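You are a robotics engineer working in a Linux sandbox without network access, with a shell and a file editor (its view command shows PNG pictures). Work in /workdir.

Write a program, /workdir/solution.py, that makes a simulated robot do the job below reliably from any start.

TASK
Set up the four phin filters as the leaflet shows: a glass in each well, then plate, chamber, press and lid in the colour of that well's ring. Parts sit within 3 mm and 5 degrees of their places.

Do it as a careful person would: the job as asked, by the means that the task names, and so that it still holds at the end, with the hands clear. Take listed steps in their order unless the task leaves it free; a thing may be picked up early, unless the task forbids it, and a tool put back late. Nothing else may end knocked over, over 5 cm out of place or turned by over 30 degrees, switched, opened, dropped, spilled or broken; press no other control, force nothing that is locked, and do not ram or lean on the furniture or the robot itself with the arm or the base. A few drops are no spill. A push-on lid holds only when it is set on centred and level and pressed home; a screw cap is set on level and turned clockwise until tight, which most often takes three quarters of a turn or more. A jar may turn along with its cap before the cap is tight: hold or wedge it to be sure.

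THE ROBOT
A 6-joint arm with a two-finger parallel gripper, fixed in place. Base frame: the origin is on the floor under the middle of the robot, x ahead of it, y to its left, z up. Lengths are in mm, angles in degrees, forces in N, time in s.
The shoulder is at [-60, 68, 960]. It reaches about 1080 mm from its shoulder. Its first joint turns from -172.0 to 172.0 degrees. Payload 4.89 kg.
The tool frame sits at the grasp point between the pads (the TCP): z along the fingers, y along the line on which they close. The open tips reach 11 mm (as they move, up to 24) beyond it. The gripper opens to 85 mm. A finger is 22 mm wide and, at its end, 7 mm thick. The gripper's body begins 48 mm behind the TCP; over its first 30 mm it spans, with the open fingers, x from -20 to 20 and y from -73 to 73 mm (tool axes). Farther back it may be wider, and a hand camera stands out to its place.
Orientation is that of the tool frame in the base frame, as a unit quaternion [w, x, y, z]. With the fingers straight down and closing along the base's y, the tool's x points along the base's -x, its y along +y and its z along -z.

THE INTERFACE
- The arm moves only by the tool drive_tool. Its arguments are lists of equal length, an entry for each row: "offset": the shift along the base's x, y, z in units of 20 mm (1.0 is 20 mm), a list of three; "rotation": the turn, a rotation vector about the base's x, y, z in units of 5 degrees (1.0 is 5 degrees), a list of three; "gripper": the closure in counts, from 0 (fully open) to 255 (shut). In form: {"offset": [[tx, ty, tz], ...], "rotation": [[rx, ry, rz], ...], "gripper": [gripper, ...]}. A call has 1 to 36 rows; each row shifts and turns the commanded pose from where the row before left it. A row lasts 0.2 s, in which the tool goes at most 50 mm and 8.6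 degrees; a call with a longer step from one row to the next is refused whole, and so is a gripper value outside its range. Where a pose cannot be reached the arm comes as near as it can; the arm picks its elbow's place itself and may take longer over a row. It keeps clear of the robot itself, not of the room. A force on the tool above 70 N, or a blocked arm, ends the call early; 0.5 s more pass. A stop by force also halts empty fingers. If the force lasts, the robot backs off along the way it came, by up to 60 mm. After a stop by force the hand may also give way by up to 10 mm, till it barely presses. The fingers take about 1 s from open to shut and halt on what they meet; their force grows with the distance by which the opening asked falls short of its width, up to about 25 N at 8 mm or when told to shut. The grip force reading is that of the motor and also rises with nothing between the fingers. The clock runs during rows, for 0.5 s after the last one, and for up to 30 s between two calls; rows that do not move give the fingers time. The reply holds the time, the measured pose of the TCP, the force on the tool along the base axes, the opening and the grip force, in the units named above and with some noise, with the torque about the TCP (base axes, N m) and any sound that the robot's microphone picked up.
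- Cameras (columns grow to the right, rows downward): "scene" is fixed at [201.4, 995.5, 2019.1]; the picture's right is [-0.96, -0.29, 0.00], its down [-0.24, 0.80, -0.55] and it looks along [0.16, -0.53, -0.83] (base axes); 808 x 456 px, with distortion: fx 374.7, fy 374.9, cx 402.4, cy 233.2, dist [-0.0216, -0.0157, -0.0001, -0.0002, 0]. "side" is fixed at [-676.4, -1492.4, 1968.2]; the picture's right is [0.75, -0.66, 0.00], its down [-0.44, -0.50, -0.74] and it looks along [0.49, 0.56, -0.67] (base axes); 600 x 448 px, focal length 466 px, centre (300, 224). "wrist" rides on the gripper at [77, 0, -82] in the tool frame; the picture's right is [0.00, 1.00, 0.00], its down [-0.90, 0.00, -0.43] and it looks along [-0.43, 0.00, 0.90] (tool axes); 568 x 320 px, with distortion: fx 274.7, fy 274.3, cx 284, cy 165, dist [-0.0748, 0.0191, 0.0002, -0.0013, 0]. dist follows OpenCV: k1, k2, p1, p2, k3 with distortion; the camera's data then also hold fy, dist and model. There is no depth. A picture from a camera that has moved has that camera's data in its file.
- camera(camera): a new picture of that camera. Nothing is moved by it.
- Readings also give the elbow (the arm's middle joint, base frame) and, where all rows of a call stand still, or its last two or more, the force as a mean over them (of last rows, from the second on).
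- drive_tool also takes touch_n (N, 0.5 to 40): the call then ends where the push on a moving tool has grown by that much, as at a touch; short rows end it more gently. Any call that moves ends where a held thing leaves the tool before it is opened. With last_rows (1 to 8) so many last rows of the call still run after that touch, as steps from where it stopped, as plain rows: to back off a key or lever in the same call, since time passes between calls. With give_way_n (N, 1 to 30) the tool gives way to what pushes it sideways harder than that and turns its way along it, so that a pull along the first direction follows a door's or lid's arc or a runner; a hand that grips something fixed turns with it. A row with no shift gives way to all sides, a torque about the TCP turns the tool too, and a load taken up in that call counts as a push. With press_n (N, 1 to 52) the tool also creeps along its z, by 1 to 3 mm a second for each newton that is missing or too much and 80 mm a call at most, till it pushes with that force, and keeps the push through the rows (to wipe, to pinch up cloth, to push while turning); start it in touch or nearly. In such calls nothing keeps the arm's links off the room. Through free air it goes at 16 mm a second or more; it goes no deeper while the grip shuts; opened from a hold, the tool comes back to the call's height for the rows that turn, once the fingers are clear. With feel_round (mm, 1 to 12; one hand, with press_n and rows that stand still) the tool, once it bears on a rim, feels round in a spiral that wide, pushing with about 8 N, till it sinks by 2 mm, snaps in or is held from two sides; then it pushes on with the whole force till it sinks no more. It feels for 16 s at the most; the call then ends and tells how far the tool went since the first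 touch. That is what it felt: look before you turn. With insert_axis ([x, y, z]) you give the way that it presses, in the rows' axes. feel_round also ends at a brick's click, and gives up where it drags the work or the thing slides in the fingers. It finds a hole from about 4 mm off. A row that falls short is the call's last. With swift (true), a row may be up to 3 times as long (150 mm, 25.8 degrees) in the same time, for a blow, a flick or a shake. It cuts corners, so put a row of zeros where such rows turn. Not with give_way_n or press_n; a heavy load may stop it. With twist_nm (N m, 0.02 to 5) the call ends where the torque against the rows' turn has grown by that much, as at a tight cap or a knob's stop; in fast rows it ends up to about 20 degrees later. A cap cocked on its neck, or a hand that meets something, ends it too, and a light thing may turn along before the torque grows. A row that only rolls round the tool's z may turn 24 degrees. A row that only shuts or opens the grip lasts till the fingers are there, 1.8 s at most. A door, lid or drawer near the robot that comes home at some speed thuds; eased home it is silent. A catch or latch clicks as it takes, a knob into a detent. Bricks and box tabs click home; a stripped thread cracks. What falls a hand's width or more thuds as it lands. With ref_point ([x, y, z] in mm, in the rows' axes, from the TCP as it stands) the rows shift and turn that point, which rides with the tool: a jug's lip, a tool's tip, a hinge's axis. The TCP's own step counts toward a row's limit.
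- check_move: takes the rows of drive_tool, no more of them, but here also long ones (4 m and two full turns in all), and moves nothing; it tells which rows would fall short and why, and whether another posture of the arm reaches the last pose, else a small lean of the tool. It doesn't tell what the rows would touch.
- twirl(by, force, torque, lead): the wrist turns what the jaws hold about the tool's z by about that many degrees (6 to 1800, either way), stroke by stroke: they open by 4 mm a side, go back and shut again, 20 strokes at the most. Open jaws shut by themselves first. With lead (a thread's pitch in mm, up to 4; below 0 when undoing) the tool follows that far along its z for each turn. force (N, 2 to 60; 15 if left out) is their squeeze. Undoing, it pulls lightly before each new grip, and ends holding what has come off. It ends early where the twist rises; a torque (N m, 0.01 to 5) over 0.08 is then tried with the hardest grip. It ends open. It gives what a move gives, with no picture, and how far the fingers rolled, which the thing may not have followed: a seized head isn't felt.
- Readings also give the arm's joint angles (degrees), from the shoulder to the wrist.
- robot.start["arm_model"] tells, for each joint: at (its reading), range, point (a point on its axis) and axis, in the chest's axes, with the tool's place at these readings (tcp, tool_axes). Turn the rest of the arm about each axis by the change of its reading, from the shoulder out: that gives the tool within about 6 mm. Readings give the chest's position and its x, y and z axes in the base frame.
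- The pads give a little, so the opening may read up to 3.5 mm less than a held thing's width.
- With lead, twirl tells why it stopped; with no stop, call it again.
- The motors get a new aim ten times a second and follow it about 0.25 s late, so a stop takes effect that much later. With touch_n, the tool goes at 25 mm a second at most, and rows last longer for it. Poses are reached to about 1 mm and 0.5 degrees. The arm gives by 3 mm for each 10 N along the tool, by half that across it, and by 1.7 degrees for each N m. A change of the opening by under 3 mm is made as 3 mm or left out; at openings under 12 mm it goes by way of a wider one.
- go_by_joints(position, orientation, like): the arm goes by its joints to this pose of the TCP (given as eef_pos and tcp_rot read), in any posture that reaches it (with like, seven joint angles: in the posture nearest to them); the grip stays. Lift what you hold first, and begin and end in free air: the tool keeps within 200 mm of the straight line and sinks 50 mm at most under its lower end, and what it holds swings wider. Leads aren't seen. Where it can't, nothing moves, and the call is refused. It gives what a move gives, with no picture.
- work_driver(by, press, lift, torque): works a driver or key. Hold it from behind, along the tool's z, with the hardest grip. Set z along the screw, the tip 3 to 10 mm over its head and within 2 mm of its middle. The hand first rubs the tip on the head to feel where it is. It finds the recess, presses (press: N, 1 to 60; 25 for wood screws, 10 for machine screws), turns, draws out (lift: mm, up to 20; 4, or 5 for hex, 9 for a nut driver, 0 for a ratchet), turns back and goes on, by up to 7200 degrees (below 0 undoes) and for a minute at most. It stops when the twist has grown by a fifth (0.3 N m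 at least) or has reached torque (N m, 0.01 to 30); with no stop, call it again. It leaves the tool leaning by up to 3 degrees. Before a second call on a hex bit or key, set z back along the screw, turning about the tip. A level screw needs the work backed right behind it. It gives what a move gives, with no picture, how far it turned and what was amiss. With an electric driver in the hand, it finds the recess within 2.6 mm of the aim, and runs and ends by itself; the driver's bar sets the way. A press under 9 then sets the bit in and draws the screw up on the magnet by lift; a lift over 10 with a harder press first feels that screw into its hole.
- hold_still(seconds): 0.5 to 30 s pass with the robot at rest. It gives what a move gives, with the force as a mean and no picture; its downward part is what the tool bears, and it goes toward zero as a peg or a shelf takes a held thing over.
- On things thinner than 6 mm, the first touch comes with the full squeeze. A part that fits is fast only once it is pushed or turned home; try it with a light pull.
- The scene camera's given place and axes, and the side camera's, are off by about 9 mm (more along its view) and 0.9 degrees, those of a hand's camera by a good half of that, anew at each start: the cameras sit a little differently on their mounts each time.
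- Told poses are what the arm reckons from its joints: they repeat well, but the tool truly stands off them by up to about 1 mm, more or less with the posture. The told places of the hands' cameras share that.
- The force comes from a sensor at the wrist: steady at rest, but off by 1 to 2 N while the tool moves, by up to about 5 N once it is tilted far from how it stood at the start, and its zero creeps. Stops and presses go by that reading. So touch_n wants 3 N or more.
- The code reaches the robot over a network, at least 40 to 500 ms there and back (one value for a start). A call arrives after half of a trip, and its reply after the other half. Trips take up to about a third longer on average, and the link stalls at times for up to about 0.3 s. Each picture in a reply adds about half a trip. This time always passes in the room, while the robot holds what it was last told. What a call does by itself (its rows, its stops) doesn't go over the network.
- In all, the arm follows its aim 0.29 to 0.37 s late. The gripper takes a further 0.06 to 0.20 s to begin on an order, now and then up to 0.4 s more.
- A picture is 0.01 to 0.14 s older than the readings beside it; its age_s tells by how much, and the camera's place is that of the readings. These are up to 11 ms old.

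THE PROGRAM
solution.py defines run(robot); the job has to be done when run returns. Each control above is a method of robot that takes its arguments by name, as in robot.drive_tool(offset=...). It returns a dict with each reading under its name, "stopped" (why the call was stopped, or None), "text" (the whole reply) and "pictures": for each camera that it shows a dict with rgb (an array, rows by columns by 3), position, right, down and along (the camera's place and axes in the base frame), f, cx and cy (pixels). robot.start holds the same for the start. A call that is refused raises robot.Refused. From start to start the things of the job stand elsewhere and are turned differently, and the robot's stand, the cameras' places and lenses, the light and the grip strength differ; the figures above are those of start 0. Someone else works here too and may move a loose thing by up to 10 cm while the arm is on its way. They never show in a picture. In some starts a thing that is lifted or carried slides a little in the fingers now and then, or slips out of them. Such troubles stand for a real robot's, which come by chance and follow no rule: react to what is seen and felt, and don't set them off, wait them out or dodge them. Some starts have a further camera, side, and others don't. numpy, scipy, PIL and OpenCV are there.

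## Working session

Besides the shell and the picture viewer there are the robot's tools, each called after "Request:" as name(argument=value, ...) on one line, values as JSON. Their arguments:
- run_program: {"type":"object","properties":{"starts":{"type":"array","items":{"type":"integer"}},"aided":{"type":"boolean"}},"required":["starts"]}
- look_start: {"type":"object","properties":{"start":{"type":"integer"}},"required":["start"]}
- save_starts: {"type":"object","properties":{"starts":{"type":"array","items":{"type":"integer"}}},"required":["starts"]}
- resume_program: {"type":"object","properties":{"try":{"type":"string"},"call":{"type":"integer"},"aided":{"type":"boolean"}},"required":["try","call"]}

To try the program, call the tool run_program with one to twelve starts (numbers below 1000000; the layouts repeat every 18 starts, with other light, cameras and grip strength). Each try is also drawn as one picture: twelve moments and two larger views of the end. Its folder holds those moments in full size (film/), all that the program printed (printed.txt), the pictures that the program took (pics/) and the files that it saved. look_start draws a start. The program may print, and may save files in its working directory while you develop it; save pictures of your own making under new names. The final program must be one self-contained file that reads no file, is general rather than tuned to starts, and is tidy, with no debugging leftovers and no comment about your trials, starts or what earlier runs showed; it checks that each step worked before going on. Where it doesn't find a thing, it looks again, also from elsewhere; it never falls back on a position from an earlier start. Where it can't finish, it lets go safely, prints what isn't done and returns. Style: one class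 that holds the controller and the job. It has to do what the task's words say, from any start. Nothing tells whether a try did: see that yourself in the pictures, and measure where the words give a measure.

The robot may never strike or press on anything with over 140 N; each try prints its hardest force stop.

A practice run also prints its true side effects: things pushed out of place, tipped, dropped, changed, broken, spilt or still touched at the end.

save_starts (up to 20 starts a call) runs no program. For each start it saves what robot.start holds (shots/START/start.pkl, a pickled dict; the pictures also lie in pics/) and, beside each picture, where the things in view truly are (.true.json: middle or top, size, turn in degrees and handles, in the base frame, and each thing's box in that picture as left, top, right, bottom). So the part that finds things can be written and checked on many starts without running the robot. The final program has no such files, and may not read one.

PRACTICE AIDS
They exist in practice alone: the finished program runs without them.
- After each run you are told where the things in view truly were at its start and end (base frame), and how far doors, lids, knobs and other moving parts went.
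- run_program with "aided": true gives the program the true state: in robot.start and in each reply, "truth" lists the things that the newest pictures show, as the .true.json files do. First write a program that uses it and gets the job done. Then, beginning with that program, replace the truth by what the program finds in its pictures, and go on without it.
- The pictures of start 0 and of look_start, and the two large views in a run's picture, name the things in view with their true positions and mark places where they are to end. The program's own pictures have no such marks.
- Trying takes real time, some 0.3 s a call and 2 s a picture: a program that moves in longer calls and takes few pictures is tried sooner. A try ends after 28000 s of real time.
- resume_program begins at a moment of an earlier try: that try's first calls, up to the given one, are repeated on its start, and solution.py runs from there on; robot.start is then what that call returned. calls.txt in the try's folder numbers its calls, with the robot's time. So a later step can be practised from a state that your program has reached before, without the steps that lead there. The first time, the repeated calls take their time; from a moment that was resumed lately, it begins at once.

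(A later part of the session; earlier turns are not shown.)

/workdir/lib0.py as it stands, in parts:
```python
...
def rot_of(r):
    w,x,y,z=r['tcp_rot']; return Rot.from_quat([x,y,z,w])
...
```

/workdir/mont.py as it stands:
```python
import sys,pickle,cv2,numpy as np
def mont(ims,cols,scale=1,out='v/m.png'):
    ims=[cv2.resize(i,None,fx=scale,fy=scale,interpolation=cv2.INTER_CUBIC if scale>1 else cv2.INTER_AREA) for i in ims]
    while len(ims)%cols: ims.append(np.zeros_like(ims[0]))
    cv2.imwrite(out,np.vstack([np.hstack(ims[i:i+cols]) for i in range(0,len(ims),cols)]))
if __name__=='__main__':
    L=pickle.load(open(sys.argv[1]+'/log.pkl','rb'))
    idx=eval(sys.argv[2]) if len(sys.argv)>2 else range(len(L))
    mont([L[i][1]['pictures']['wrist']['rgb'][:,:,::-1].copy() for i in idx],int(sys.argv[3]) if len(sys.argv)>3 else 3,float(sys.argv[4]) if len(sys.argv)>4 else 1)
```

View /workdir/v/m.png

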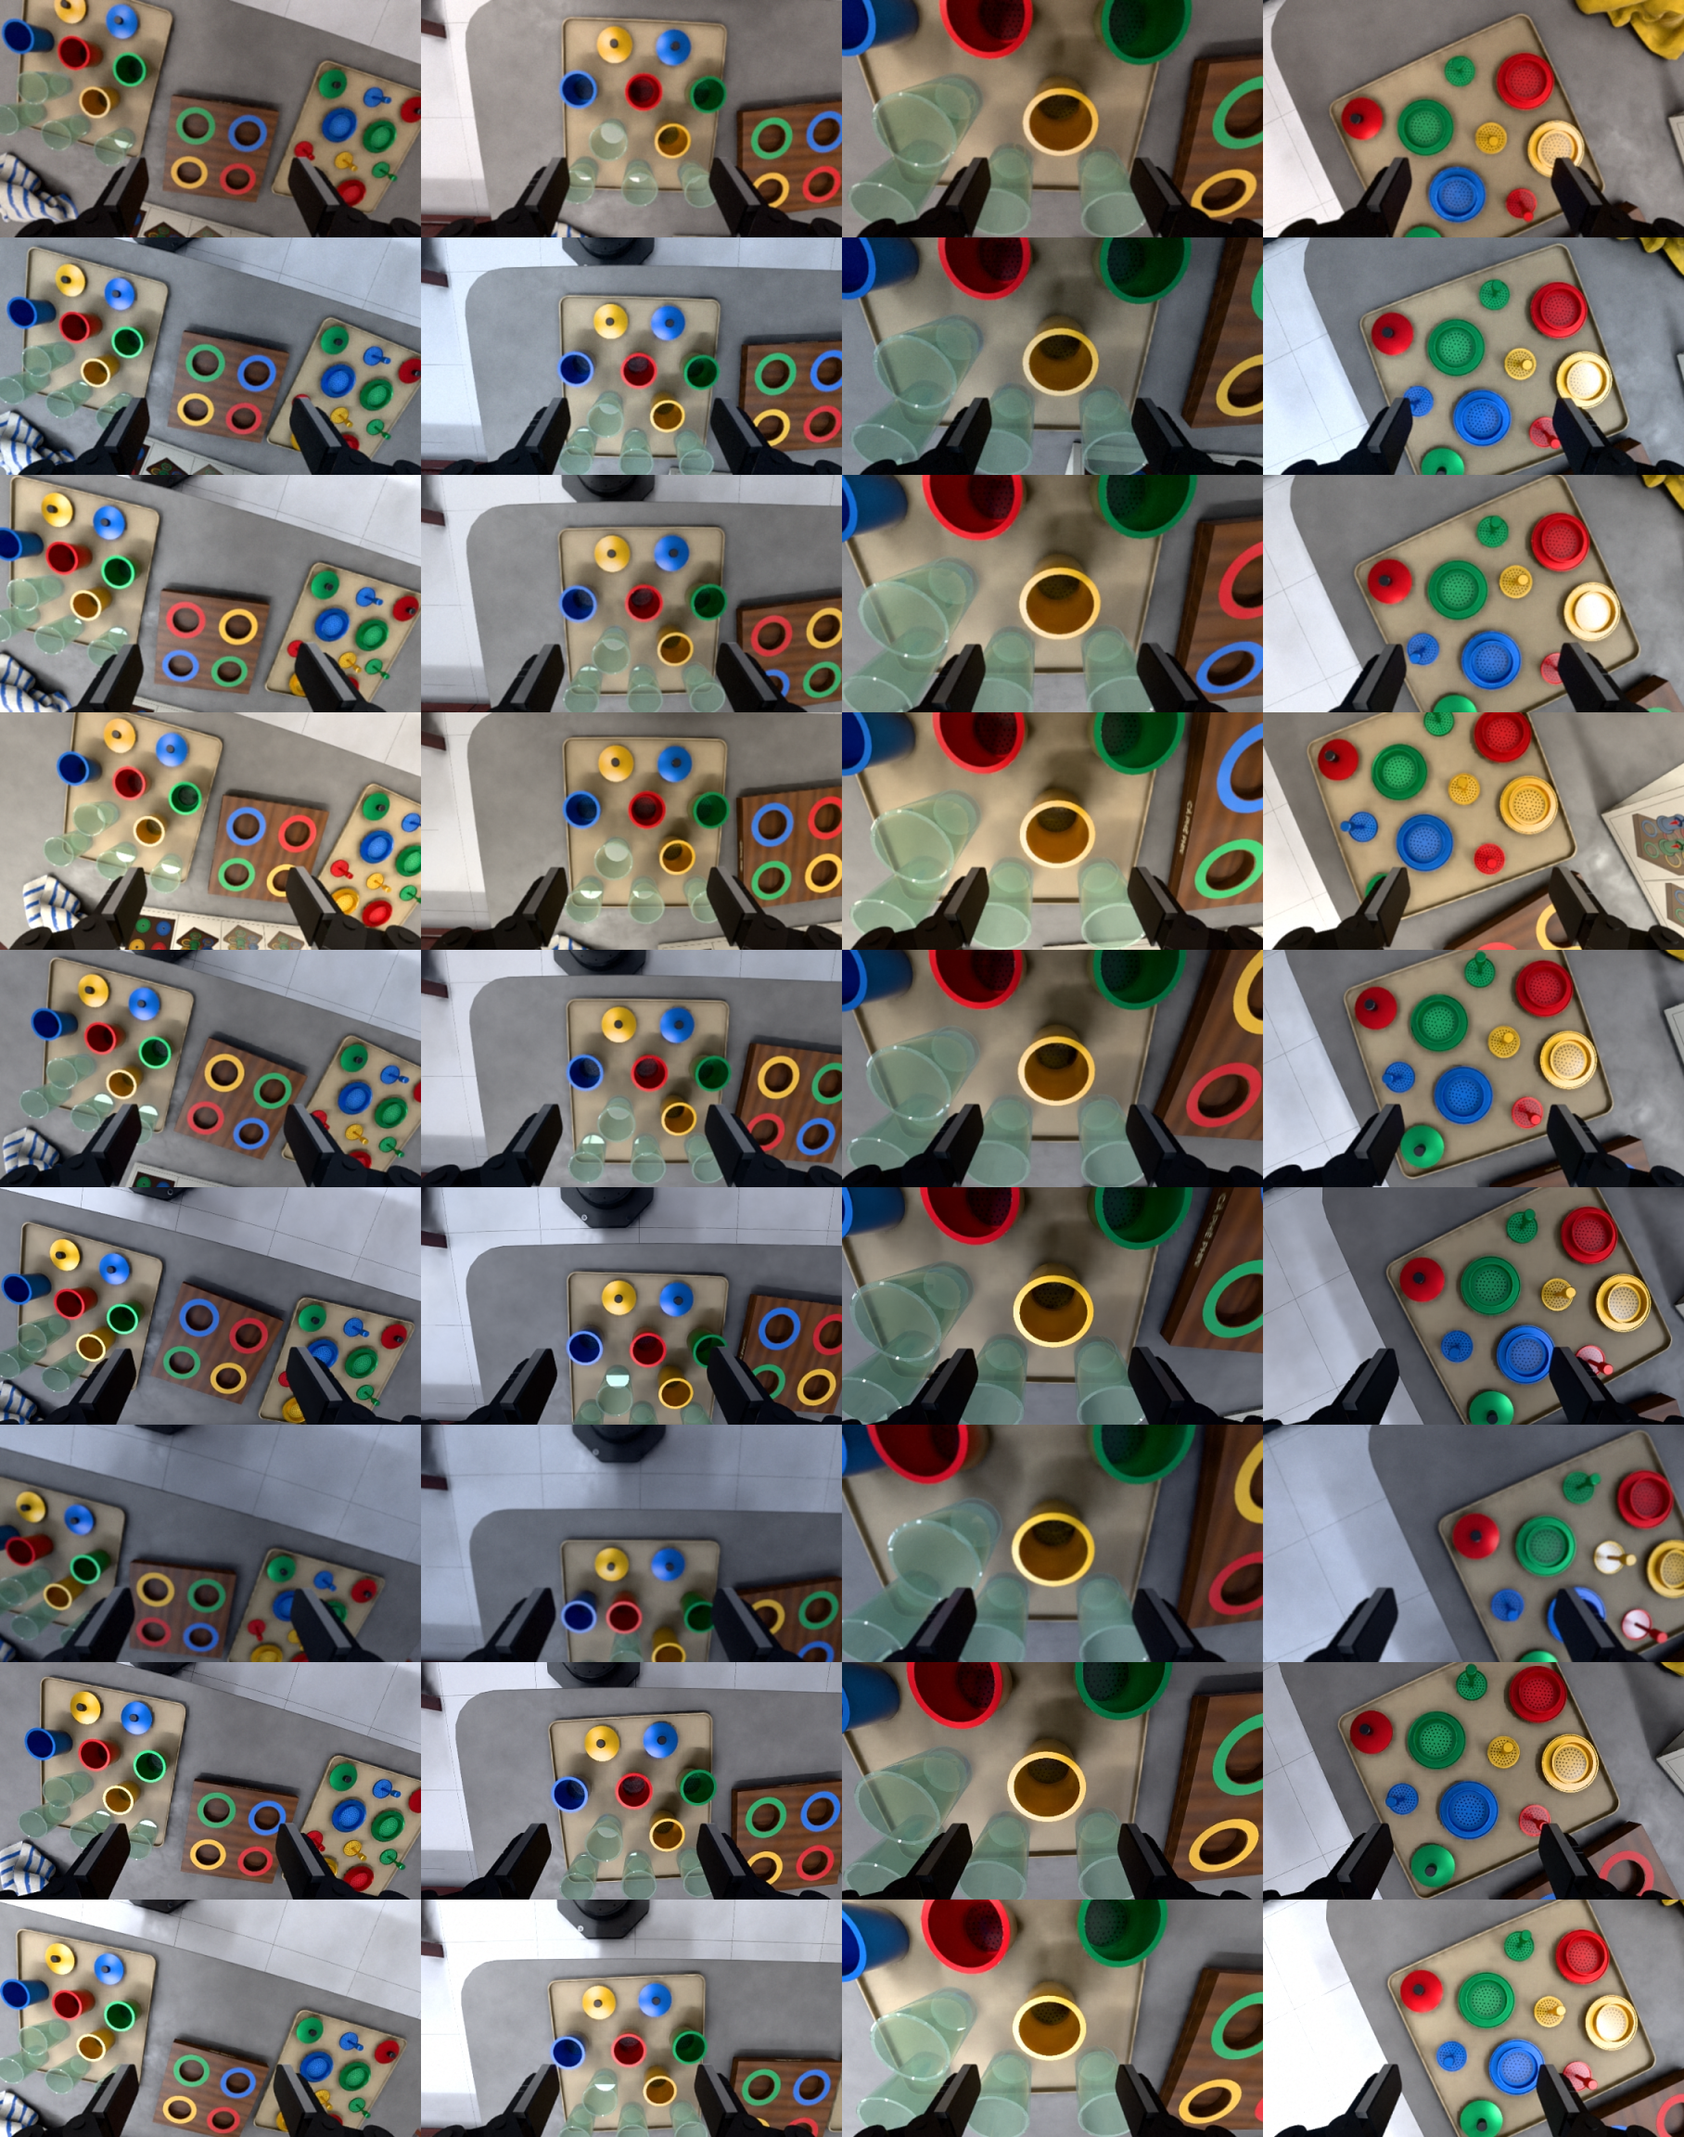

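```bash
cd /workdir; python3 - <<'E'
import pickle,glob,numpy as np
from lib0 import rot_of,Rot
np.set_printoptions(suppress=True,linewidth=200,precision=2)
for d in sorted(glob.glob('runs/006_*')):
    L=pickle.load(open(d+'/log.pkl','rb'))
    A=[];b=[];M=[]
    for l in L:
        p=l[1]['pictures']['wrist']; R=rot_of(l[2]).as_matrix()
        A.append(np.c_[R,np.eye(3)]); b.append(p['position']-np.array(l[2]['eef_pos']))
        M.append(R.T@np.c_[p['right'],p['down'],p['along']])
    x=np.linalg.lstsq(np.vstack(A),np.concatenate(b),rcond=None)[0]
    r=(np.concatenate(b)-np.vstack(A)@x).reshape(-1,3)
    m=Rot.from_matrix(M); dm=(m*m.mean().inv()).as_rotvec(degrees=True)
    print(d[-7:],x,'res',r.std(0),abs(r).max(),'along',m.mean().as_matrix()[:,2],'rotres',dm.std(0),p['f'],p['cx'],p['cy'],p['dist'][:2],p['rgb'].shape)
print(r.T)
E
```

```text
start19 [ 76.85   0.08 -81.15   0.04   0.95  -0.1 ] res [0.19 0.21 0.18] 0.4306783995158412 along [-0.43 -0.    0.9 ] rotres [0.06 0.06 0.04] 274.7 284.0 165.0 [-0.07  0.02] (320, 568, 3)
start22 [ 76.87   0.   -81.28  -0.95  -0.69  -0.15] res [0.23 0.18 0.15] 0.5084586068898247 along [-0.43  0.    0.9 ] rotres [0.08 0.09 0.05] 274.7 284.0 165.0 [-0.07  0.02] (320, 568, 3)
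start24 [ 76.68   0.02 -81.04   0.85  -0.38   0.12] res [0.14 0.13 0.15] 0.411906444362117 along [-0.43  0.    0.9 ] rotres [0.04 0.05 0.03] 274.7 284.0 165.0 [-0.07  0.02] (320, 568, 3)
start26 [ 76.86  -0.04 -81.57   0.64   1.06  -0.51] res [0.17 0.18 0.17] 0.3215610648329701 along [-0.43 -0.    0.9 ] rotres [0.05 0.06 0.04] 274.7 284.0 165.0 [-0.07  0.02] (320, 568, 3)
start27 [ 76.87   0.01 -81.41  -0.66   0.93  -0.34] res [0.12 0.12 0.12] 0.3333621066746417 along [-0.43 -0.    0.9 ] rotres [0.03 0.05 0.03] 274.7 284.0 165.0 [-0.07  0.02] (320, 568, 3)
start30 [ 76.95   0.1  -81.29   0.74  -1.19  -0.18] res [0.16 0.18 0.14] 0.3901757749259893 along [-0.43  0.    0.9 ] rotres [0.05 0.06 0.05] 274.7 284.0 165.0 [-0.07  0.02] (320, 568, 3)
start31 [ 76.97   0.04 -81.89   0.46  -0.88  -0.76] res [0.19 0.17 0.19] 0.45595874581100304 along [-0.43 -0.    0.9 ] rotres [0.11 0.08 0.04] 274.7 284.0 165.0 [-0.07  0.02] (320, 568, 3)
start33 [ 76.85  -0.05 -81.1   -0.53   1.17  -0.01] res [0.21 0.25 0.13] 0.5038392583546312 along [-0.43 -0.    0.9 ] rotres [0.1  0.11 0.04] 274.7 284.0 165.0 [-0.07  0.02] (320, 568, 3)
start35 [ 76.84  -0.13 -81.38  -0.93   0.68  -0.23] res [0.16 0.18 0.13] 0.4666304588710057 along [-0.43 -0.    0.9 ] rotres [0.06 0.08 0.03] 274.7 284.0 165.0 [-0.07  0.02] (320, 568, 3)
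[[-0.17 -0.04 -0.13 -0.14 -0.1  -0.17  0.19 -0.04 -0.24  0.16 -0.04  0.22  0.26 -0.04  0.23  0.06]
 [ 0.12  0.05 -0.04 -0.23  0.15  0.03  0.47 -0.25  0.05 -0.09  0.01 -0.32 -0.05 -0.05  0.1   0.08]
 [-0.02  0.   -0.02 -0.1   0.1   0.11 -0.19 -0.09 -0.29  0.01  0.21  0.26  0.01 -0.09  0.08  0.04]]
```

```bash
cd /workdir; cat > vision.py <<'E'
from collections import namedtuple
from functools import lru_cache
from types import SimpleNamespace as Record

import cv2
import numpy as np
from scipy.optimize import least_squares
from scipy.spatial.transform import Rotation

UP = np.array([0.0, 0.0, 1.0])
COLOURS = ("red", "gold", "green", "blue")
ORDER = ("glass", "plate", "chamber", "press", "lid")

# Every part is a solid of revolution; points are (radius, height over its foot) in mm.
#   section: its cut outline      edges: circles that show as edges
#   walls: cones whose outlines show      marks: the edges by which it is searched for
#   paint: circles on which its colour is read
Shape = namedtuple("Shape", "section edges walls marks paint")
SHAPES = {
    "ring": Shape(
        section=(),
        edges=((38.2, 0), (26.3, 0)), walls=(),
        marks=((38.2, 0), (26.3, 0)), paint=((30, 0), (35, 0))),
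    "glass": Shape(
        section=(),
        edges=((28, 75), (25.5, 75)), walls=(((24.5, 4), (28, 72)),),
        marks=((28, 75), (25.5, 75)), paint=((27, 75), (20, 75))),
    "plate": Shape(
        section=((0, 0), (23.5, 0), (23.5, 7), (38, 7), (38, 9.5), (27.5, 9.5), (27.5, 18),
                 (25.7, 18), (25.7, 9), (0, 9)),
        edges=((38, 7), (38, 9.5), (27.5, 18), (25.7, 18), (23.5, 0)), walls=(),
        marks=((38, 8.5), (26.5, 18)), paint=((34, 9.5), (26.5, 18), (23, 9))),
    "chamber": Shape(
        section=((0, 0), (24, 0), (25, 53), (27.5, 53), (27.5, 54), (23, 54), (22.5, 3), (0, 3)),
        edges=((27.5, 54), (23, 54), (24, 0)), walls=(((24, 3), (25, 50)),),
        marks=((27.5, 54), (23, 54)), paint=((25.3, 54), (20, 54))),
    "press": Shape(
        section=((0, 0), (21, 0), (21, 3), (2.8, 3), (2.8, 30), (6, 30), (6, 42), (0, 42)),
        edges=((21, 0), (21, 3), (6, 42), (6, 30)), walls=(((2.8, 5), (2.8, 29)), ((6, 31), (6, 41))),
        marks=((21, 2), (21, 2), (6, 42)), paint=((19, 3), (3, 42), (3, 30))),
    "lid": Shape(
        section=((0, 0), (21.5, 0), (21.5, 5), (29, 5), (29, 6.5), (18, 10), (6.5, 12), (6.5, 24), (0, 24)),
        edges=((29, 5), (29, 6.5), (6.5, 24), (6.5, 12), (21.5, 0)), walls=(((6.5, 13), (6.5, 23)),),
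        marks=((29, 6), (29, 6), (6.5, 22)), paint=((26, 7.5), (19, 10))),
}


def unit(v):
    return v / np.maximum(np.linalg.norm(v, axis=-1, keepdims=True), 1e-9)


def frame_of(axis):
    """A rotation matrix whose z is the given axis."""
    x = unit(np.cross([0, 1, 0], axis) if abs(axis[1]) < 0.9 else np.cross(axis, UP))
    return np.c_[x, np.cross(axis, x), axis]


def circle(radius, height, count):
    a = np.linspace(0, 2 * np.pi, count, endpoint=False)
    return np.c_[radius * np.cos(a), radius * np.sin(a), np.full(count, float(height))]


def tip_reach(opening):
    """How far the finger tips stand beyond the TCP at an opening."""
    return np.interp(opening, (12, 18, 45, 55, 65, 85), (24.3, 24.2, 21.7, 19.9, 17.8, 11.1))


def finger_boxes(opening):
    """Boxes (lowest corner, highest corner) round the fingers, in the tool frame."""
    half, tip = opening / 2, tip_reach(opening)
    boxes = []
    for low, high in (((-12, half, tip - 40), (12, half + 12, tip)),
                      ((-18, half + 2, -60), (18, half + 32, tip - 38))):
        boxes += [(low, high), ((low[0], -high[1], low[2]), (high[0], -low[1], high[2]))]
    return np.array(boxes, float)


def make_view(picture, tcp, axes, opening, white):
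    """A wrist picture with its gradients, its colour classes and the tool's pose."""
    rgb = picture["rgb"].astype(np.float32) / white.astype(np.float32)
    soft = cv2.GaussianBlur(rgb, (0, 0), 0.6)
    gradient = [cv2.Sobel(soft, cv2.CV_32F, *d, scale=1 / 8) for d in ((1, 0), (0, 1))]
    hue, sat, value = cv2.split(cv2.cvtColor(soft, cv2.COLOR_RGB2HSV))
    classes = np.dstack([
        ((hue > 335) | (hue < 8)) & (sat > 0.35) & (value > 45),
        (hue > 28) & (hue < 62) & ((sat > 0.55) & (value > 60) | (sat > 0.2) & (value > 225)),
        (hue > 115) & (hue < 175) & (sat > 0.38) & (value > 25),
        (hue > 195) & (hue < 255) & (sat > 0.3) & (value > 45),
    ]).astype(np.float32)
    pale = ((hue > 65) & (hue < 190) & (sat > 0.05) & (sat < 0.38)).astype(np.float32)
    return Record(rgb=rgb, gradient=gradient, classes=classes, pale=pale, tcp=tcp, axes=axes, opening=opening,
                  focal=np.array([picture["f"], picture.get("fy", picture["f"])]),
                  centre=np.array([picture["cx"], picture["cy"]]) - 0.5,
                  dist=np.array(picture.get("dist", np.zeros(5)), float))


def mount_camera(view, place, turn):
    """Puts the view's camera at a place and turn given in the tool frame."""
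    view.eye, view.cam = view.tcp + view.axes @ place, view.axes @ turn
    return view


def distort(view, x, y):
    k1, k2, p1, p2, k3 = view.dist
    r = np.minimum(x * x + y * y, 2.5)
    gain = 1 + r * (k1 + r * (k2 + r * k3))
    return x * gain + 2 * p1 * x * y + p2 * (r + 2 * x * x), y * gain + p1 * (r + 2 * y * y) + 2 * p2 * x * y


def project(view, points):
    q = (points - view.eye) @ view.cam
    depth = np.maximum(q[..., 2], 1.0)
    x, y = np.clip(q[..., 0] / depth, -3, 3), np.clip(q[..., 1] / depth, -3, 3)
    return np.stack(distort(view, x, y), -1) * view.focal + view.centre


def rays(view, pixels):
    goal = (np.asarray(pixels, float) - view.centre) / view.focal
    q = goal.copy()
    for _ in range(8):
        q += goal - np.stack(distort(view, q[..., 0], q[..., 1]), -1)
    return unit(np.concatenate([q, np.ones_like(q[..., :1])], -1) @ view.cam.T)


def on_level(view, pixels, z):
    d = rays(view, pixels)
    return view.eye + d * (z - view.eye[2]) / np.minimum(d[..., 2:], -0.05)


def sample(image, pixels):
    grid = pixels.astype(np.float32)
    flat = grid.ndim == 2
    out = cv2.remap(image, grid[:, None] if flat else grid, None, cv2.INTER_LINEAR)
    return out[:, 0] if flat else out


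def in_sight(view, points):
    """Which points lie in the picture and not behind a finger."""
    pixels = project(view, points)
    seen = ((pixels > 3) & (pixels < np.array(view.rgb.shape[1::-1]) - 4)).all(-1)
    eye = (view.eye - view.tcp) @ view.axes
    way = (points - view.eye) @ view.axes + 1e-9
    for low, high in finger_boxes(view.opening):
        a, b = (low - 1.2 - eye) / way, (high + 1.2 - eye) / way
        enter, leave = np.minimum(a, b).max(-1), np.maximum(a, b).min(-1)
        seen &= ~((enter < leave) & (enter < 1) & (leave > 0))
    return seen


@lru_cache(None)
def solid(kind):
    """The part's section as a mask, four cells a millimetre, by height and radius."""
    mask = np.zeros((330, 170), np.uint8)
    if SHAPES[kind].section:
        cv2.fillPoly(mask, [np.round(np.array(SHAPES[kind].section) * 4 + (0, 4)).astype(np.int32)], 1)
    return cv2.erode(mask, np.ones((3, 3), np.uint8)).astype(bool)


def hidden_by(kind, points, eye):
    """Which points a part hides from the eye; all in the part's own frame."""
    path = points[:, None] + unit(eye - points)[:, None] * np.arange(0.5, 90, 0.6)[:, None]
    r = np.minimum(np.hypot(path[..., 0], path[..., 1]) * 4 + 0.5, 169).astype(int)
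    z = np.clip(path[..., 2] * 4 + 4.5, 0, 329).astype(int)
    return solid(kind)[z, r].any(1)


def outline(view, kind, foot, axis=UP, cover=()):
    """The part's edge points that the view shows, in its own frame, and their normals in the picture."""
    frame = frame_of(axis)
    eye = (view.eye - foot) @ frame
    points, tangents = [], []
    for r, z in SHAPES[kind].edges:
        ring = circle(r, z, int(16 + 2 * r))
        points.append(ring)
        tangents.append(np.cross(UP, ring) / r)
    for (r0, z0), (r1, z1) in SHAPES[kind].walls:
        cosine = (r0 + (r1 - r0) * (eye[2] - z0) / (z1 - z0)) / max(np.hypot(eye[0], eye[1]), 1e-6)
        for side in (-1, 1) if abs(cosine) < 0.85 else ():
            a = np.arctan2(eye[1], eye[0]) + side * np.arccos(cosine)
            ends = np.array([[r * np.cos(a), r * np.sin(a), z] for r, z in ((r0, z0), (r1, z1))])
            line = np.linspace(*ends, int((z1 - z0) / 3) + 2)
            points.append(line)
            tangents.append(np.tile(unit(ends[1] - ends[0]), (len(line), 1)))
    group = np.concatenate([np.full(len(p), i) for i, p in enumerate(points)])
    points, tangents = np.vstack(points), np.vstack(tangents)
    world = foot + points @ frame.T
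    shown = ~hidden_by(kind, points, eye)
    for other, place in cover:
        shown &= ~hidden_by(other, world - place, view.eye - place)
    keep = shown & in_sight(view, world)
    along = unit(project(view, world + 0.1 * tangents @ frame.T) - project(view, world))
    return Record(points=points[keep], normals=(along[:, ::-1] * (1, -1))[keep], group=group[keep],
                  share=keep.sum() / max(shown.sum(), 1))


def edge_peaks(view, pixels, normals, reach):
    """Edges that cross each normal: their offsets along it and their strengths (0 to 1), row by row."""
    steps = np.arange(-reach - 1, reach + 1.01, 0.5)
    grid = pixels[:, None] + steps[:, None] * normals[:, None]
    gx, gy = (sample(g, grid) for g in view.gradient)
    nx, ny = normals[:, 0, None, None], normals[:, 1, None, None]
    across = np.linalg.norm(gx * nx + gy * ny, axis=2)
    askew = np.linalg.norm(gx * ny - gy * nx, axis=2)[:, 2:-2]
    before, here, after = across[:, :-4], across[:, 2:-2], across[:, 4:]
    peak = (here > across[:, 1:-3]) & (here >= across[:, 3:-1])
    shift = np.clip(0.5 * (before - after) / np.minimum(before - 2 * here + after, -1e-6), -0.5, 0.5)
    strength = np.maximum(here - 1.5 * askew - 0.5, 0)
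    strength = peak * strength / (strength + 5)
    best = np.argsort(-strength, axis=1)[:, :int(reach / 1.5) + 2]
    return np.take_along_axis(steps[2:-2] + shift, best, 1), np.take_along_axis(strength, best, 1)


def align(offsets, strengths, jacobian, error, doubt, blur):
    """The change of the parameters that lays the outline on the edges. `error` is how far the
    parameters now lie from what was expected, `doubt` how far they may."""
    step = np.zeros(jacobian.shape[1])
    for width in np.geomspace(blur, 0.5, 10):
        miss = offsets - (jacobian @ step)[:, None]
        vote = strengths * np.exp(-0.5 * (miss / width) ** 2)
        vote /= vote.sum(1, keepdims=True) + 0.12
        weight = vote.sum(1) / (2 * width) ** 2
        pull = (vote * miss).sum(1) / (2 * width) ** 2
        normal = jacobian.T @ (jacobian * weight[:, None]) + np.diag(doubt ** -2.0)
        step += np.linalg.solve(normal, jacobian.T @ pull - (error + step) / doubt ** 2)
    return step


def agreement(offsets, strengths, shifts, width=0.9):
    """For each outline point, how well an edge lies at the given shift along its normal."""
    return (np.minimum(strengths * 2.5, 1) * np.exp(-0.5 * ((offsets - shifts[..., None]) / width) ** 2)).max(-1)


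def fit_part(views, kind, foot, axis=UP, doubt=(5, 5, 0.01, 0.01, 0.01), search=3.0, cover=(), basis=np.eye(3)):
    """Fits a part's pose to the edges in some views. `doubt` bounds the shifts (mm) along the columns
    of `basis` and the tilts (degrees) about its first two; `search` is how far off the guess may be."""
    foot, axis, doubt = np.array(foot, float), np.array(axis, float), np.array(doubt, float)
    error, result = np.zeros(5), Record(kind=kind, foot=foot, axis=axis, score=0.0, share=0.0)
    middle = max(z for _, z in SHAPES[kind].edges) * 0.8
    for stage in range(4):
        rows, shares = [], []
        for view in views:
            line = outline(view, kind, foot, axis, cover)
            shares.append(line.share)
            if len(line.points) < 20:
                continue
            world = foot + line.points @ frame_of(axis).T
            pixels = project(view, world)
            lever = world - foot - middle * axis
            moves = list(basis.T) + [np.radians(1) * np.cross(b, lever) for b in basis.T[:2]]
            jacobian = np.stack([((project(view, world + m) - pixels) * line.normals).sum(1) for m in moves], 1)
            reach = 3 + (np.ceil(search * np.abs(jacobian[:, :2]).max()) if stage == 0 else 0)
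            rows.append((*edge_peaks(view, pixels, line.normals, reach), jacobian))
        if not rows:
            return result
        width = min(r[0].shape[1] for r in rows)
        offsets, strengths = (np.vstack([r[i][:, :width] for r in rows]) for i in (0, 1))
        jacobian = np.vstack([r[2] for r in rows])
        if stage == 0:
            spans = [np.linspace(-search, search, 2 * int(search / 0.7) + 1) if d > 1.5 else [0] for d in doubt[:3]]
            grid = np.stack(np.meshgrid(*spans, [0], [0]), -1).reshape(-1, 5)
            fits = [agreement(offsets[::2], strengths[::2], g @ jacobian[::2].T, 1.2).mean(1)
                    for g in np.array_split(grid, len(grid) // 500 + 1)]
            step = grid[np.argmax(np.concatenate(fits))]
        elif stage < 3:
            step = align(offsets, strengths, jacobian, error, doubt, 1.4 if stage == 1 else 0.8)
        else:
            score = agreement(offsets, strengths, np.zeros(len(offsets))).mean()
            return Record(kind=kind, foot=foot, axis=axis, score=score, share=max(shares))
        error += step
        tilted = Rotation.from_rotvec(basis[:, :2] @ step[3:], degrees=True).apply(axis)
        foot, axis = foot + basis @ step[:3] + middle * (axis - tilted), tilted


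def colour_shares(view, kind, foot, axis=UP):
    """The share of each colour, and last of the glass's tint, on the part's surface."""
    points = foot + np.vstack([circle(r, z, 24) for r, z in SHAPES[kind].paint]) @ frame_of(axis).T
    points = points[in_sight(view, points)]
    if len(points) < 8:
        return np.zeros(5)
    pixels = project(view, points)
    return np.r_[sample(view.classes, pixels).mean(0), sample(view.pale, pixels).mean()]


def candidates(view, kind, level, around, span, count=8):
    """Places within `span` of `around` where an upright part of a kind may stand on a level."""
    cell = max(1.0, (view.eye[2] - level) / 250)
    ticks = np.arange(-span - 42, span + 42, cell)
    grid = np.stack(np.meshgrid(around[0] + ticks, around[1] + ticks, [0.0]), -1)[:, :, 0]
    total, fields = 0, {}
    for r, z in SHAPES[kind].marks:
        if z not in fields:
            plane = grid + (0, 0, level + z)
            flat = cv2.GaussianBlur(sample(view.rgb, project(view, plane)), (0, 0), 0.7)
            seen = cv2.resize(in_sight(view, plane[::3, ::3]).astype(np.float32), flat.shape[1::-1])
            gx, gy = (cv2.Sobel(flat, cv2.CV_32F, *d, scale=1 / 8) for d in ((1, 0), (0, 1)))
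            power = (gx * gx + gy * gy).sum(2) + 9
            fields[z] = (seen * (gx * gx - gy * gy).sum(2) / power, seen * 2 * (gx * gy).sum(2) / power)
        half = int(r / cell) + 3
        x, y = np.meshgrid(*[np.arange(-half, half + 1, dtype=np.float32)] * 2)
        band = np.exp(-0.5 * ((np.hypot(x, y) - r / cell) / 0.9) ** 2)
        band /= band.sum()
        turn = 2 * np.arctan2(y, x)
        for field, wave in zip(fields[z], (np.cos(turn), np.sin(turn))):
            total = total + cv2.filter2D(field, -1, band * wave, borderType=cv2.BORDER_CONSTANT)
    total /= len(SHAPES[kind].marks)
    peaks = (total == cv2.dilate(total, np.ones((11, 11), np.uint8))) & (total > 0.27)
    order = np.argsort(-total[peaks])[:count]
    return grid[peaks][order] + (0, 0, level), total[peaks][order]
E
cat > dev.py <<'E'
import pickle,glob,sys,time,importlib
import numpy as np, cv2
from vision import *
from mont import mont
np.set_printoptions(suppress=True,linewidth=200,precision=2)
def load(d):
    L=pickle.load(open(d+'/log.pkl','rb')); from lib0 import rot_of
    A=[np.c_[p['right'],p['down'],p['along']] for p in (l[1]['pictures']['wrist'] for l in L)]
    M=Rotation.from_matrix([rot_of(l[2]).as_matrix().T@a for l,a in zip(L,A)]).mean()
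    rgb=L[0][1]['pictures']['wrist']['rgb'].reshape(-1,3).astype(float); rgb=rgb[rgb.min(1)>50]; white=np.median(rgb/rgb.mean(1,keepdims=True),0)
    V=[]
    for l,a in zip(L,A):
        v=make_view(l[1]['pictures']['wrist'],np.array(l[2]['eef_pos']),(Rotation.from_matrix(a)*M.inv()).as_matrix(),l[2]['gripper_width'],white)
        v.name=l[0]; v.truth=l[1].get('truth'); mount_camera(v,np.array([77,0,-81.3]),M.as_matrix()); V.append(v)
    return V,M,white
def draw(v,fits,S=2):
    im=cv2.resize(np.clip(v.rgb[...,::-1],0,255).astype(np.uint8),None,fx=S,fy=S,interpolation=cv2.INTER_CUBIC)
    for f in fits:
        l=outline(v,f.kind,f.foot,f.axis)
        if not len(l.points): continue
        for u in project(v,f.foot+l.points@frame_of(f.axis).T): cv2.circle(im,(int(round((u[0]+.5)*S-.5)),int(round((u[1]+.5)*S-.5))),0 if S<3 else 1,(255,0,255),-1)
    return im
E
cat > t1.py <<'E'
from dev import *
for d in sorted(glob.glob('runs/006_*')):
    V,M,white=load(d); t=time.time()
    c=np.array([t for t in V[0].truth if 'carrier' in t['name']][0]['centre'])
    print(d,white,c)
    P,S=candidates(V[0],'ring',756,c,350,10)
    for p,s in zip(P[:7],S):
        f=fit_part([V[0]],'ring',p,doubt=(5,5,10,.01,.01),search=4)
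        print('   ',p-c,round(s,2),f.foot-c,round(f.score,2),round(f.share,2),colour_shares(V[0],'ring',f.foot))
    print(time.time()-t)
    if d>'runs/006_start24': break
E
python3 t1.py
```

```text
runs/006_start19 [1.05 0.99 0.96] [588. 418. 743.]
    [ 50.8  -41.39  13.  ] 0.98 [ 54.38 -40.99   7.2 ] 0.98 1.0 [0.   0.94 0.   0.   0.  ]
    [-62.54  49.29  13.  ] 0.98 [-60.73  50.93   8.62] 0.96 1.0 [0. 0. 0. 1. 0.]
    [-50.45 -51.96  13.  ] 0.97 [-48.97 -52.28   6.67] 0.98 1.0 [0. 0. 1. 0. 0.]
    [40.22 61.38 13.  ] 0.96 [43.85 62.98  5.86] 0.97 1.0 [1. 0. 0. 0. 0.]
    [-124.51  312.25   13.  ] 0.76 [-125.04  312.13   16.46] 0.54 1.0 [0.   0.   0.75 0.   0.07]
    [-127.53  217.04   13.  ] 0.74 [-126.11  214.57   20.06] 0.5 1.0 [0.   0.   0.   0.77 0.  ]
    [-198.56  176.24   13.  ] 0.69 [-196.25  170.51   24.42] 0.58 1.0 [0.   0.   0.   0.   0.01]
0.4070007801055908
runs/006_start22 [0.95 1.   1.06] [583. 429. 743.]
    [-58.55  57.63  13.  ] 0.99 [-57.55  58.55  10.03] 0.98 1.0 [0. 0. 0. 1. 0.]
    [ 50.09 -40.44  13.  ] 0.98 [ 52.51 -39.36   7.93] 0.99 1.0 [0. 1. 0. 0. 0.]
    [44.05 63.67 13.  ] 0.97 [47.08 64.94  8.15] 0.98 1.0 [1. 0. 0. 0. 0.]
    [-52.51 -44.97  13.  ] 0.97 [-51.3  -45.13   7.32] 0.98 1.0 [0. 0. 1. 0. 0.]
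    [-75.15 317.15  13.  ] 0.75 [-76.14 329.98   4.93] 0.63 1.0 [0. 0. 1. 0. 0.]
    [-88.73 219.07  13.  ] 0.75 [-82.94 234.94   1.39] 0.66 1.0 [0. 0. 0. 1. 0.]
    [-161.15  184.37   13.  ] 0.67 [-160.74  174.45   28.16] 0.56 1.0 [0.   0.   0.   0.   0.03]
0.3393728733062744
runs/006_start24 [1. 1. 1.] [623. 410. 743.]
    [-56.79  50.42  13.  ] 0.98 [-58.57  49.56  19.35] 0.99 1.0 [0. 1. 0. 0. 0.]
    [ 62.5  -41.69  13.  ] 0.98 [ 57.97 -41.08  19.14] 0.97 1.0 [0. 0. 0. 1. 0.]
    [48.91 64.01 13.  ] 0.98 [45.95 62.77 17.6 ] 0.97 1.0 [0. 0. 1. 0. 0.]
    [-43.2  -53.77  13.  ] 0.98 [-45.36 -53.79  18.34] 0.98 1.0 [1. 0. 0. 0. 0.]
    [-109.64  332.78   13.  ] 0.78 [-108.53  343.08    4.46] 0.68 1.0 [0. 0. 1. 0. 0.]
    [-115.68  233.12   13.  ] 0.75 [-116.51  229.62   24.25] 0.52 1.0 [0.   0.   0.   0.82 0.  ]
    [-183.63  187.82   13.  ] 0.7 [-184.04  177.54   32.58] 0.59 1.0 [0.   0.   0.   0.   0.03]
0.2646162509918213
runs/006_start26 [1.05 1.01 0.94] [540. 510. 743.]
    [-49.19 -58.25  13.  ] 0.99 [-48.25 -56.56   7.77] 0.98 1.0 [0. 0. 0. 1. 0.]
    [ 53.5  -44.66  13.  ] 0.98 [ 55.63 -43.38   6.4 ] 0.98 1.0 [0. 0. 1. 0. 0.]
    [-61.27  44.44  13.  ] 0.97 [-61.09  46.84   7.34] 0.96 1.0 [1. 0. 0. 0. 0.]
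    [-79.4  210.55  13.  ] 0.82 [-77.67 211.7   15.42] 0.56 1.0 [0.  0.  0.  0.8 0. ]
    [-156.41  175.82   13.  ] 0.71 [-154.02  167.78   23.37] 0.58 1.0 [0.   0.   0.   0.   0.05]
    [ -73.36 -284.78   13.  ] 0.64 [ -75.25 -283.65   28.05] 0.4 1.0 [0.24 0.   0.   0.   0.  ]
    [-71.85 302.67  13.  ] 0.61 [-77.17 303.7   19.18] 0.62 0.64 [0.   0.   0.79 0.   0.  ]
0.2486119270324707
```

```bash
cd /workdir; cat >> vision.py <<'E'


def find_parts(view, kind, level, around, span, least=0.6):
    """Upright parts of a kind on a level, each with its colour (None for a glass)."""
    found = []
    for place in candidates(view, kind, level, around, span)[0]:
        shares = colour_shares(view, kind, place)
        if (shares[4] if kind == "glass" else shares[:4].max()) < 0.15:
            continue
        fit = fit_part([view], kind, place, doubt=(5, 5, 1, 0.01, 0.01))
        fit.colour = None if kind == "glass" else COLOURS[np.argmax(shares[:4])]
        fit.paint = shares
        if fit.score > least and fit.share > 0.5:
            found.append(fit)
    return found
E
cat >> dev.py <<'E'
def calib(V,M,c0,verbose=False):
    obs=[]
    for v in V:
        seen={}
        for p in candidates(v,'ring',756,c0,120)[0]:
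            f=fit_part([v],'ring',p,doubt=(5,5,10,.01,.01),search=5); sh=colour_shares(v,'ring',f.foot)
            if f.score>.85 and f.share>.6 and sh[:4].max()>.5: obs.append((v,int(np.argmax(sh[:4])),(f.foot-v.eye)@v.cam))
    W=np.array([np.mean([v.eye+v.cam@q for v,k,q in obs if k==i],0) for i in range(4)])
    def res(x):
        R=(M*Rotation.from_rotvec(x[3:6],degrees=True)).as_matrix(); r=[]
        for v,k,q in obs:
            p=((np.r_[x[7+2*k:9+2*k],x[6]]-v.tcp)@v.axes-x[:3])@R; d=p-q; u=unit(q); r.append(d-0.8*u*(d@u))
        return np.concatenate(r)
    o=least_squares(res,np.r_[77,0,-81.3,0,0,0,756,W[:,:2].ravel()],loss='soft_l1',f_scale=.3); x=o.x
    R=(M*Rotation.from_rotvec(x[3:6],degrees=True)).as_matrix(); W=np.c_[x[7:].reshape(4,2),[x[6]]*4]
    sd=np.sqrt(np.diag(np.linalg.inv(o.jac.T@o.jac)))*0.2
    if verbose: print(len(obs),x[:7],'rms',o.fun.std().round(2),'c',W.mean(0)[:2]-c0[:2],'pitch',np.mean(np.linalg.norm(W-W.mean(0),axis=1))*2**.5,'sd',sd[:7], 'depth',np.mean([np.linalg.norm(((W[k]-v.tcp)@v.axes-x[:3]))-np.linalg.norm(q) for v,k,q in obs]).round(2))
    return x[:3],R,W
def loadcal(d,verbose=False):
    V,M,white=load(d); c=np.array([t for t in V[0].truth if 'carrier' in t['name']][0]['centre'])
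    p,R,W=calib([v for v in V if v.name in('cal','find')],M,c,verbose)
    for v in V: mount_camera(v,p,R)
    return V,W,(p,R)
E
cat > t2.py <<'E'
from dev import *
from collections import defaultdict
rows=defaultdict(list); resid=defaultdict(list); t0=time.time()
for d in sorted(glob.glob('runs/006_*')):
    V,W,_=loadcal(d,True); lvl=W[0,2]-22
    for v in V:
        if v.name=='cal': continue
        c=on_level(v,[284,120],lvl)
        for kind in ORDER:
            for f in find_parts(v,kind,lvl,c,170 if 'pre' in v.name else 330,0.3):
                T=[t for t in v.truth if np.linalg.norm(np.array(t['centre'][:2])-f.foot[:2])<6 and t['name'].endswith(kind)]
                good=bool(T) and (kind=='glass' or T[0]['name'].startswith(f.colour))
                if not good and (f.colour=='green' or kind=='glass'): good='?'
                rows[kind,good].append((f.score,f.share,f.paint[4] if kind=='glass' else f.paint[:4].max(),d[-2:],v.name,f.colour,(f.foot[:2]-T[0]['centre'][:2]) if T else f.foot[:2],np.linalg.norm(v.eye-f.foot)))
                if good is True and np.linalg.norm(v.eye-f.foot)<240:
                    l=outline(v,kind,f.foot); P=f.foot+l.points; px=project(v,P)
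                    off,st=edge_peaks(v,px,l.normals,3); k=np.argmax(st*np.exp(-.5*(off/1.5)**2),1); o=off[np.arange(len(k)),k]; s=st[np.arange(len(k)),k]
                    jr=((project(v,P+unit(l.points*[1,1,0]))-px)*l.normals).sum(1); jz=((project(v,P+UP)-px)*l.normals).sum(1)
                    for g in set(l.group): m=l.group==g; resid[kind,g].append(np.c_[o[m],s[m],jr[m],jz[m]])
print(time.time()-t0)
for k in sorted(rows,key=str):
    a=np.array([r[:3] for r in rows[k]]); print(k,len(a),'score',np.percentile(a[:,0],[0,5,25,50,75,95,100]),'paint',np.percentile(a[:,2],[0,5,50,100]))
    if k[1] is True: e=np.array([r[6] for r in rows[k]]); print('     err',e.mean(0),e.std(0),abs(e).max(0))
for k in sorted(resid):
    a=np.vstack(resid[k]); m=a[:,1]>.2
    o=least_squares(lambda x:a[m,0]-a[m,2:]@x,[0,0],loss='cauchy',f_scale=.3)
    print(k,(SHAPES[k[0]].edges+('w',)*4)[k[1]],len(a),'found',m.mean().round(2),'str',a[:,1].mean().round(2),'dr,dz',o.x,'mad',np.median(abs(o.fun)).round(2))
pickle.dump(dict(rows),open('rows.pkl','wb'))
E
python3 t2.py
```

```text
24 [ 77.28  -4.75 -86.17  -0.09  -0.07  -0.08 755.82] rms 0.13 c [-0.84  0.38] pitch 104.1722498395438 sd [0.17 0.31 0.3  0.04 0.06 0.16 0.2 ] depth -0.09
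25 [ 78.98  -3.78 -84.73  -0.09  -0.71   0.11 755.46] rms 0.14 c [-0.75  0.79] pitch 104.25831132724026 sd [0.18 0.28 0.31 0.04 0.06 0.15 0.21] depth 0.01
24 [ 76.21  -5.21 -74.78   0.02   0.2    0.29 755.81] rms 0.1 c [0.09 0.01] pitch 104.26306015368644 sd [0.15 0.3  0.3  0.04 0.07 0.12 0.2 ] depth -0.1
23 [ 76.79  -4.   -87.27  -0.24   0.11   0.11 757.24] rms 0.11 c [ 0.78 -0.83] pitch 104.29946990036852 sd [0.33 0.24 0.34 0.08 0.05 0.13 0.21] depth -0.02
24 [ 74.3   -0.63 -84.66  -0.1   -0.32  -0.25 756.59] rms 0.11 c [0.69 0.47] pitch 104.22266843677384 sd [0.22 0.28 0.31 0.05 0.06 0.14 0.2 ] depth -0.12
24 [ 73.19   0.34 -77.66   0.14  -0.14   0.6  755.92] rms 0.08 c [0.21 0.  ] pitch 104.20979894981576 sd [0.16 0.29 0.29 0.04 0.06 0.13 0.2 ] depth -0.05
24 [ 72.99  -1.02 -73.74  -0.32  -0.16  -0.38 756.32] rms 0.16 c [ 0.46 -1.13] pitch 104.29178873339 sd [0.18 0.33 0.31 0.05 0.08 0.1  0.2 ] depth -0.3
25 [ 76.52   4.97 -80.84  -0.17  -0.09   0.09 756.13] rms 0.14 c [-0.6  -0.51] pitch 104.34604213367594 sd [0.19 0.3  0.31 0.05 0.07 0.11 0.2 ] depth -0.19
25 [ 84.48   2.58 -87.75  -0.42   0.05  -0.03 756.37] rms 0.12 c [-1.5  -0.26] pitch 104.35988349378866 sd [0.14 0.34 0.3  0.03 0.07 0.09 0.19] depth -0.17
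154.7239203453064
('chamber', '?') 128 score [0.3  0.32 0.37 0.44 0.54 0.87 0.94] paint [0.28 0.37 0.85 1.  ]
('chamber', False) 206 score [0.3  0.31 0.35 0.43 0.53 0.6  0.65] paint [0.37 0.47 0.8  1.  ]
('chamber', True) 82 score [0.72 0.74 0.82 0.84 0.87 0.91 0.96] paint [0.43 0.75 0.91 1.  ]
     err [-0.66 -0.02] [0.87 0.64] [2.82 1.57]
('glass', '?') 67 score [0.3  0.32 0.37 0.49 0.71 0.76 0.78] paint [0.15 0.17 0.36 1.  ]
('glass', True) 54 score [0.62 0.72 0.75 0.77 0.8  0.83 0.87] paint [0.98 0.98 1.   1.  ]
     err [-0.7  -0.04] [0.55 0.69] [1.98 1.61]
('lid', '?') 120 score [0.3  0.32 0.41 0.51 0.84 0.95 0.97] paint [0.17 0.35 1.   1.  ]
('lid', False) 311 score [0.3  0.31 0.39 0.45 0.52 0.61 0.69] paint [0.16 0.21 0.91 1.  ]
('lid', True) 81 score [0.39 0.78 0.85 0.91 0.94 0.96 0.98] paint [0.7  0.91 1.   1.  ]
     err [-0.06 -0.13] [1.07 0.96] [5.41 3.31]
('plate', '?') 133 score [0.31 0.32 0.42 0.51 0.71 0.84 0.9 ] paint [0.25 0.34 0.79 1.  ]
('plate', False) 227 score [0.3  0.31 0.35 0.43 0.51 0.6  0.7 ] paint [0.17 0.38 0.67 0.98]
('plate', True) 104 score [0.51 0.65 0.71 0.76 0.8  0.86 0.9 ] paint [0.85 0.94 1.   1.  ]
     err [-0.25  0.23] [0.88 0.7 ] [3.61 4.18]
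('press', '?') 81 score [0.31 0.31 0.35 0.48 0.78 0.86 0.9 ] paint [0.19 0.3  0.99 1.  ]
('press', False) 161 score [0.3  0.31 0.33 0.38 0.44 0.51 0.64] paint [0.16 0.18 0.8  1.  ]
('press', True) 114 score [0.63 0.68 0.74 0.79 0.83 0.86 0.89] paint [0.89 0.98 1.   1.  ]
     err [0.06 0.02] [0.94 0.67] [2.28 2.08]
('chamber', np.int64(0)) (27.5, 54) 1508 found 1.0 str 0.87 dr,dz [ 0.05 -0.07] mad 0.16
('chamber', np.int64(1)) (23, 54) 1350 found 1.0 str 0.91 dr,dz [0.13 0.03] mad 0.18
('chamber', np.int64(2)) (24, 0) 636 found 0.88 str 0.52 dr,dz [-0.45  0.29] mad 0.42
('chamber', np.int64(3)) w 94 found 0.73 str 0.46 dr,dz [  43.97 2064.42] mad 0.41
('chamber', np.int64(4)) w 98 found 0.82 str 0.57 dr,dz [ -121.62 -5685.71] mad 0.25
('glass', np.int64(0)) (28, 75) 2600 found 0.94 str 0.62 dr,dz [0.27 0.11] mad 0.23
('glass', np.int64(1)) (25.5, 75) 2453 found 0.95 str 0.63 dr,dz [-0.17  0.12] mad 0.21
('glass', np.int64(2)) w 895 found 0.94 str 0.55 dr,dz [ -120.72 -2332.82] mad 0.34
('glass', np.int64(3)) w 884 found 0.91 str 0.63 dr,dz [ -34.19 -656.48] mad 0.25
('lid', np.int64(0)) (29, 5) 859 found 1.0 str 0.87 dr,dz [0.02 0.79] mad 0.15
('lid', np.int64(1)) (29, 6.5) 1677 found 1.0 str 0.87 dr,dz [ 0.15 -0.21] mad 0.15
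('lid', np.int64(2)) (6.5, 24) 618 found 0.95 str 0.74 dr,dz [-0.33 -0.55] mad 0.54
('lid', np.int64(3)) (6.5, 12) 406 found 0.93 str 0.72 dr,dz [0.01 0.01] mad 0.16
('lid', np.int64(5)) w 112 found 1.0 str 0.83 dr,dz [    0.24 -1578.2 ] mad 0.26
('lid', np.int64(6)) w 128 found 0.98 str 0.81 dr,dz [   0.22 1499.58] mad 0.25
('plate', np.int64(0)) (38, 7) 605 found 1.0 str 0.86 dr,dz [-0.01  2.13] mad 0.2
('plate', np.int64(1)) (38, 9.5) 2388 found 1.0 str 0.85 dr,dz [-0.04 -0.21] mad 0.3
('plate', np.int64(2)) (27.5, 18) 1941 found 0.99 str 0.7 dr,dz [ 0.19 -0.05] mad 0.36
('plate', np.int64(3)) (25.7, 18) 1854 found 0.99 str 0.74 dr,dz [ 0.25 -0.36] mad 0.23
('press', np.int64(0)) (21, 0) 1266 found 1.0 str 0.83 dr,dz [-0.18 -0.08] mad 0.4
('press', np.int64(1)) (21, 3) 2444 found 0.99 str 0.84 dr,dz [0.08 0.11] mad 0.2
('press', np.int64(2)) (6, 42) 1344 found 0.97 str 0.76 dr,dz [-0.3  -0.06] mad 0.44
('press', np.int64(3)) (6, 30) 735 found 0.7 str 0.51 dr,dz [0.39 0.38] mad 0.25
('press', np.int64(4)) w 296 found 0.75 str 0.53 dr,dz [   0.09 -789.78] mad 0.21
('press', np.int64(5)) w 296 found 0.81 str 0.58 dr,dz [   0.01 1031.6 ] mad 0.22
('press', np.int64(6)) w 240 found 0.95 str 0.72 dr,dz [   0.33 -966.92] mad 0.36
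('press', np.int64(7)) w 240 found 0.91 str 0.7 dr,dz [   0.35 1135.84] mad 0.3
```

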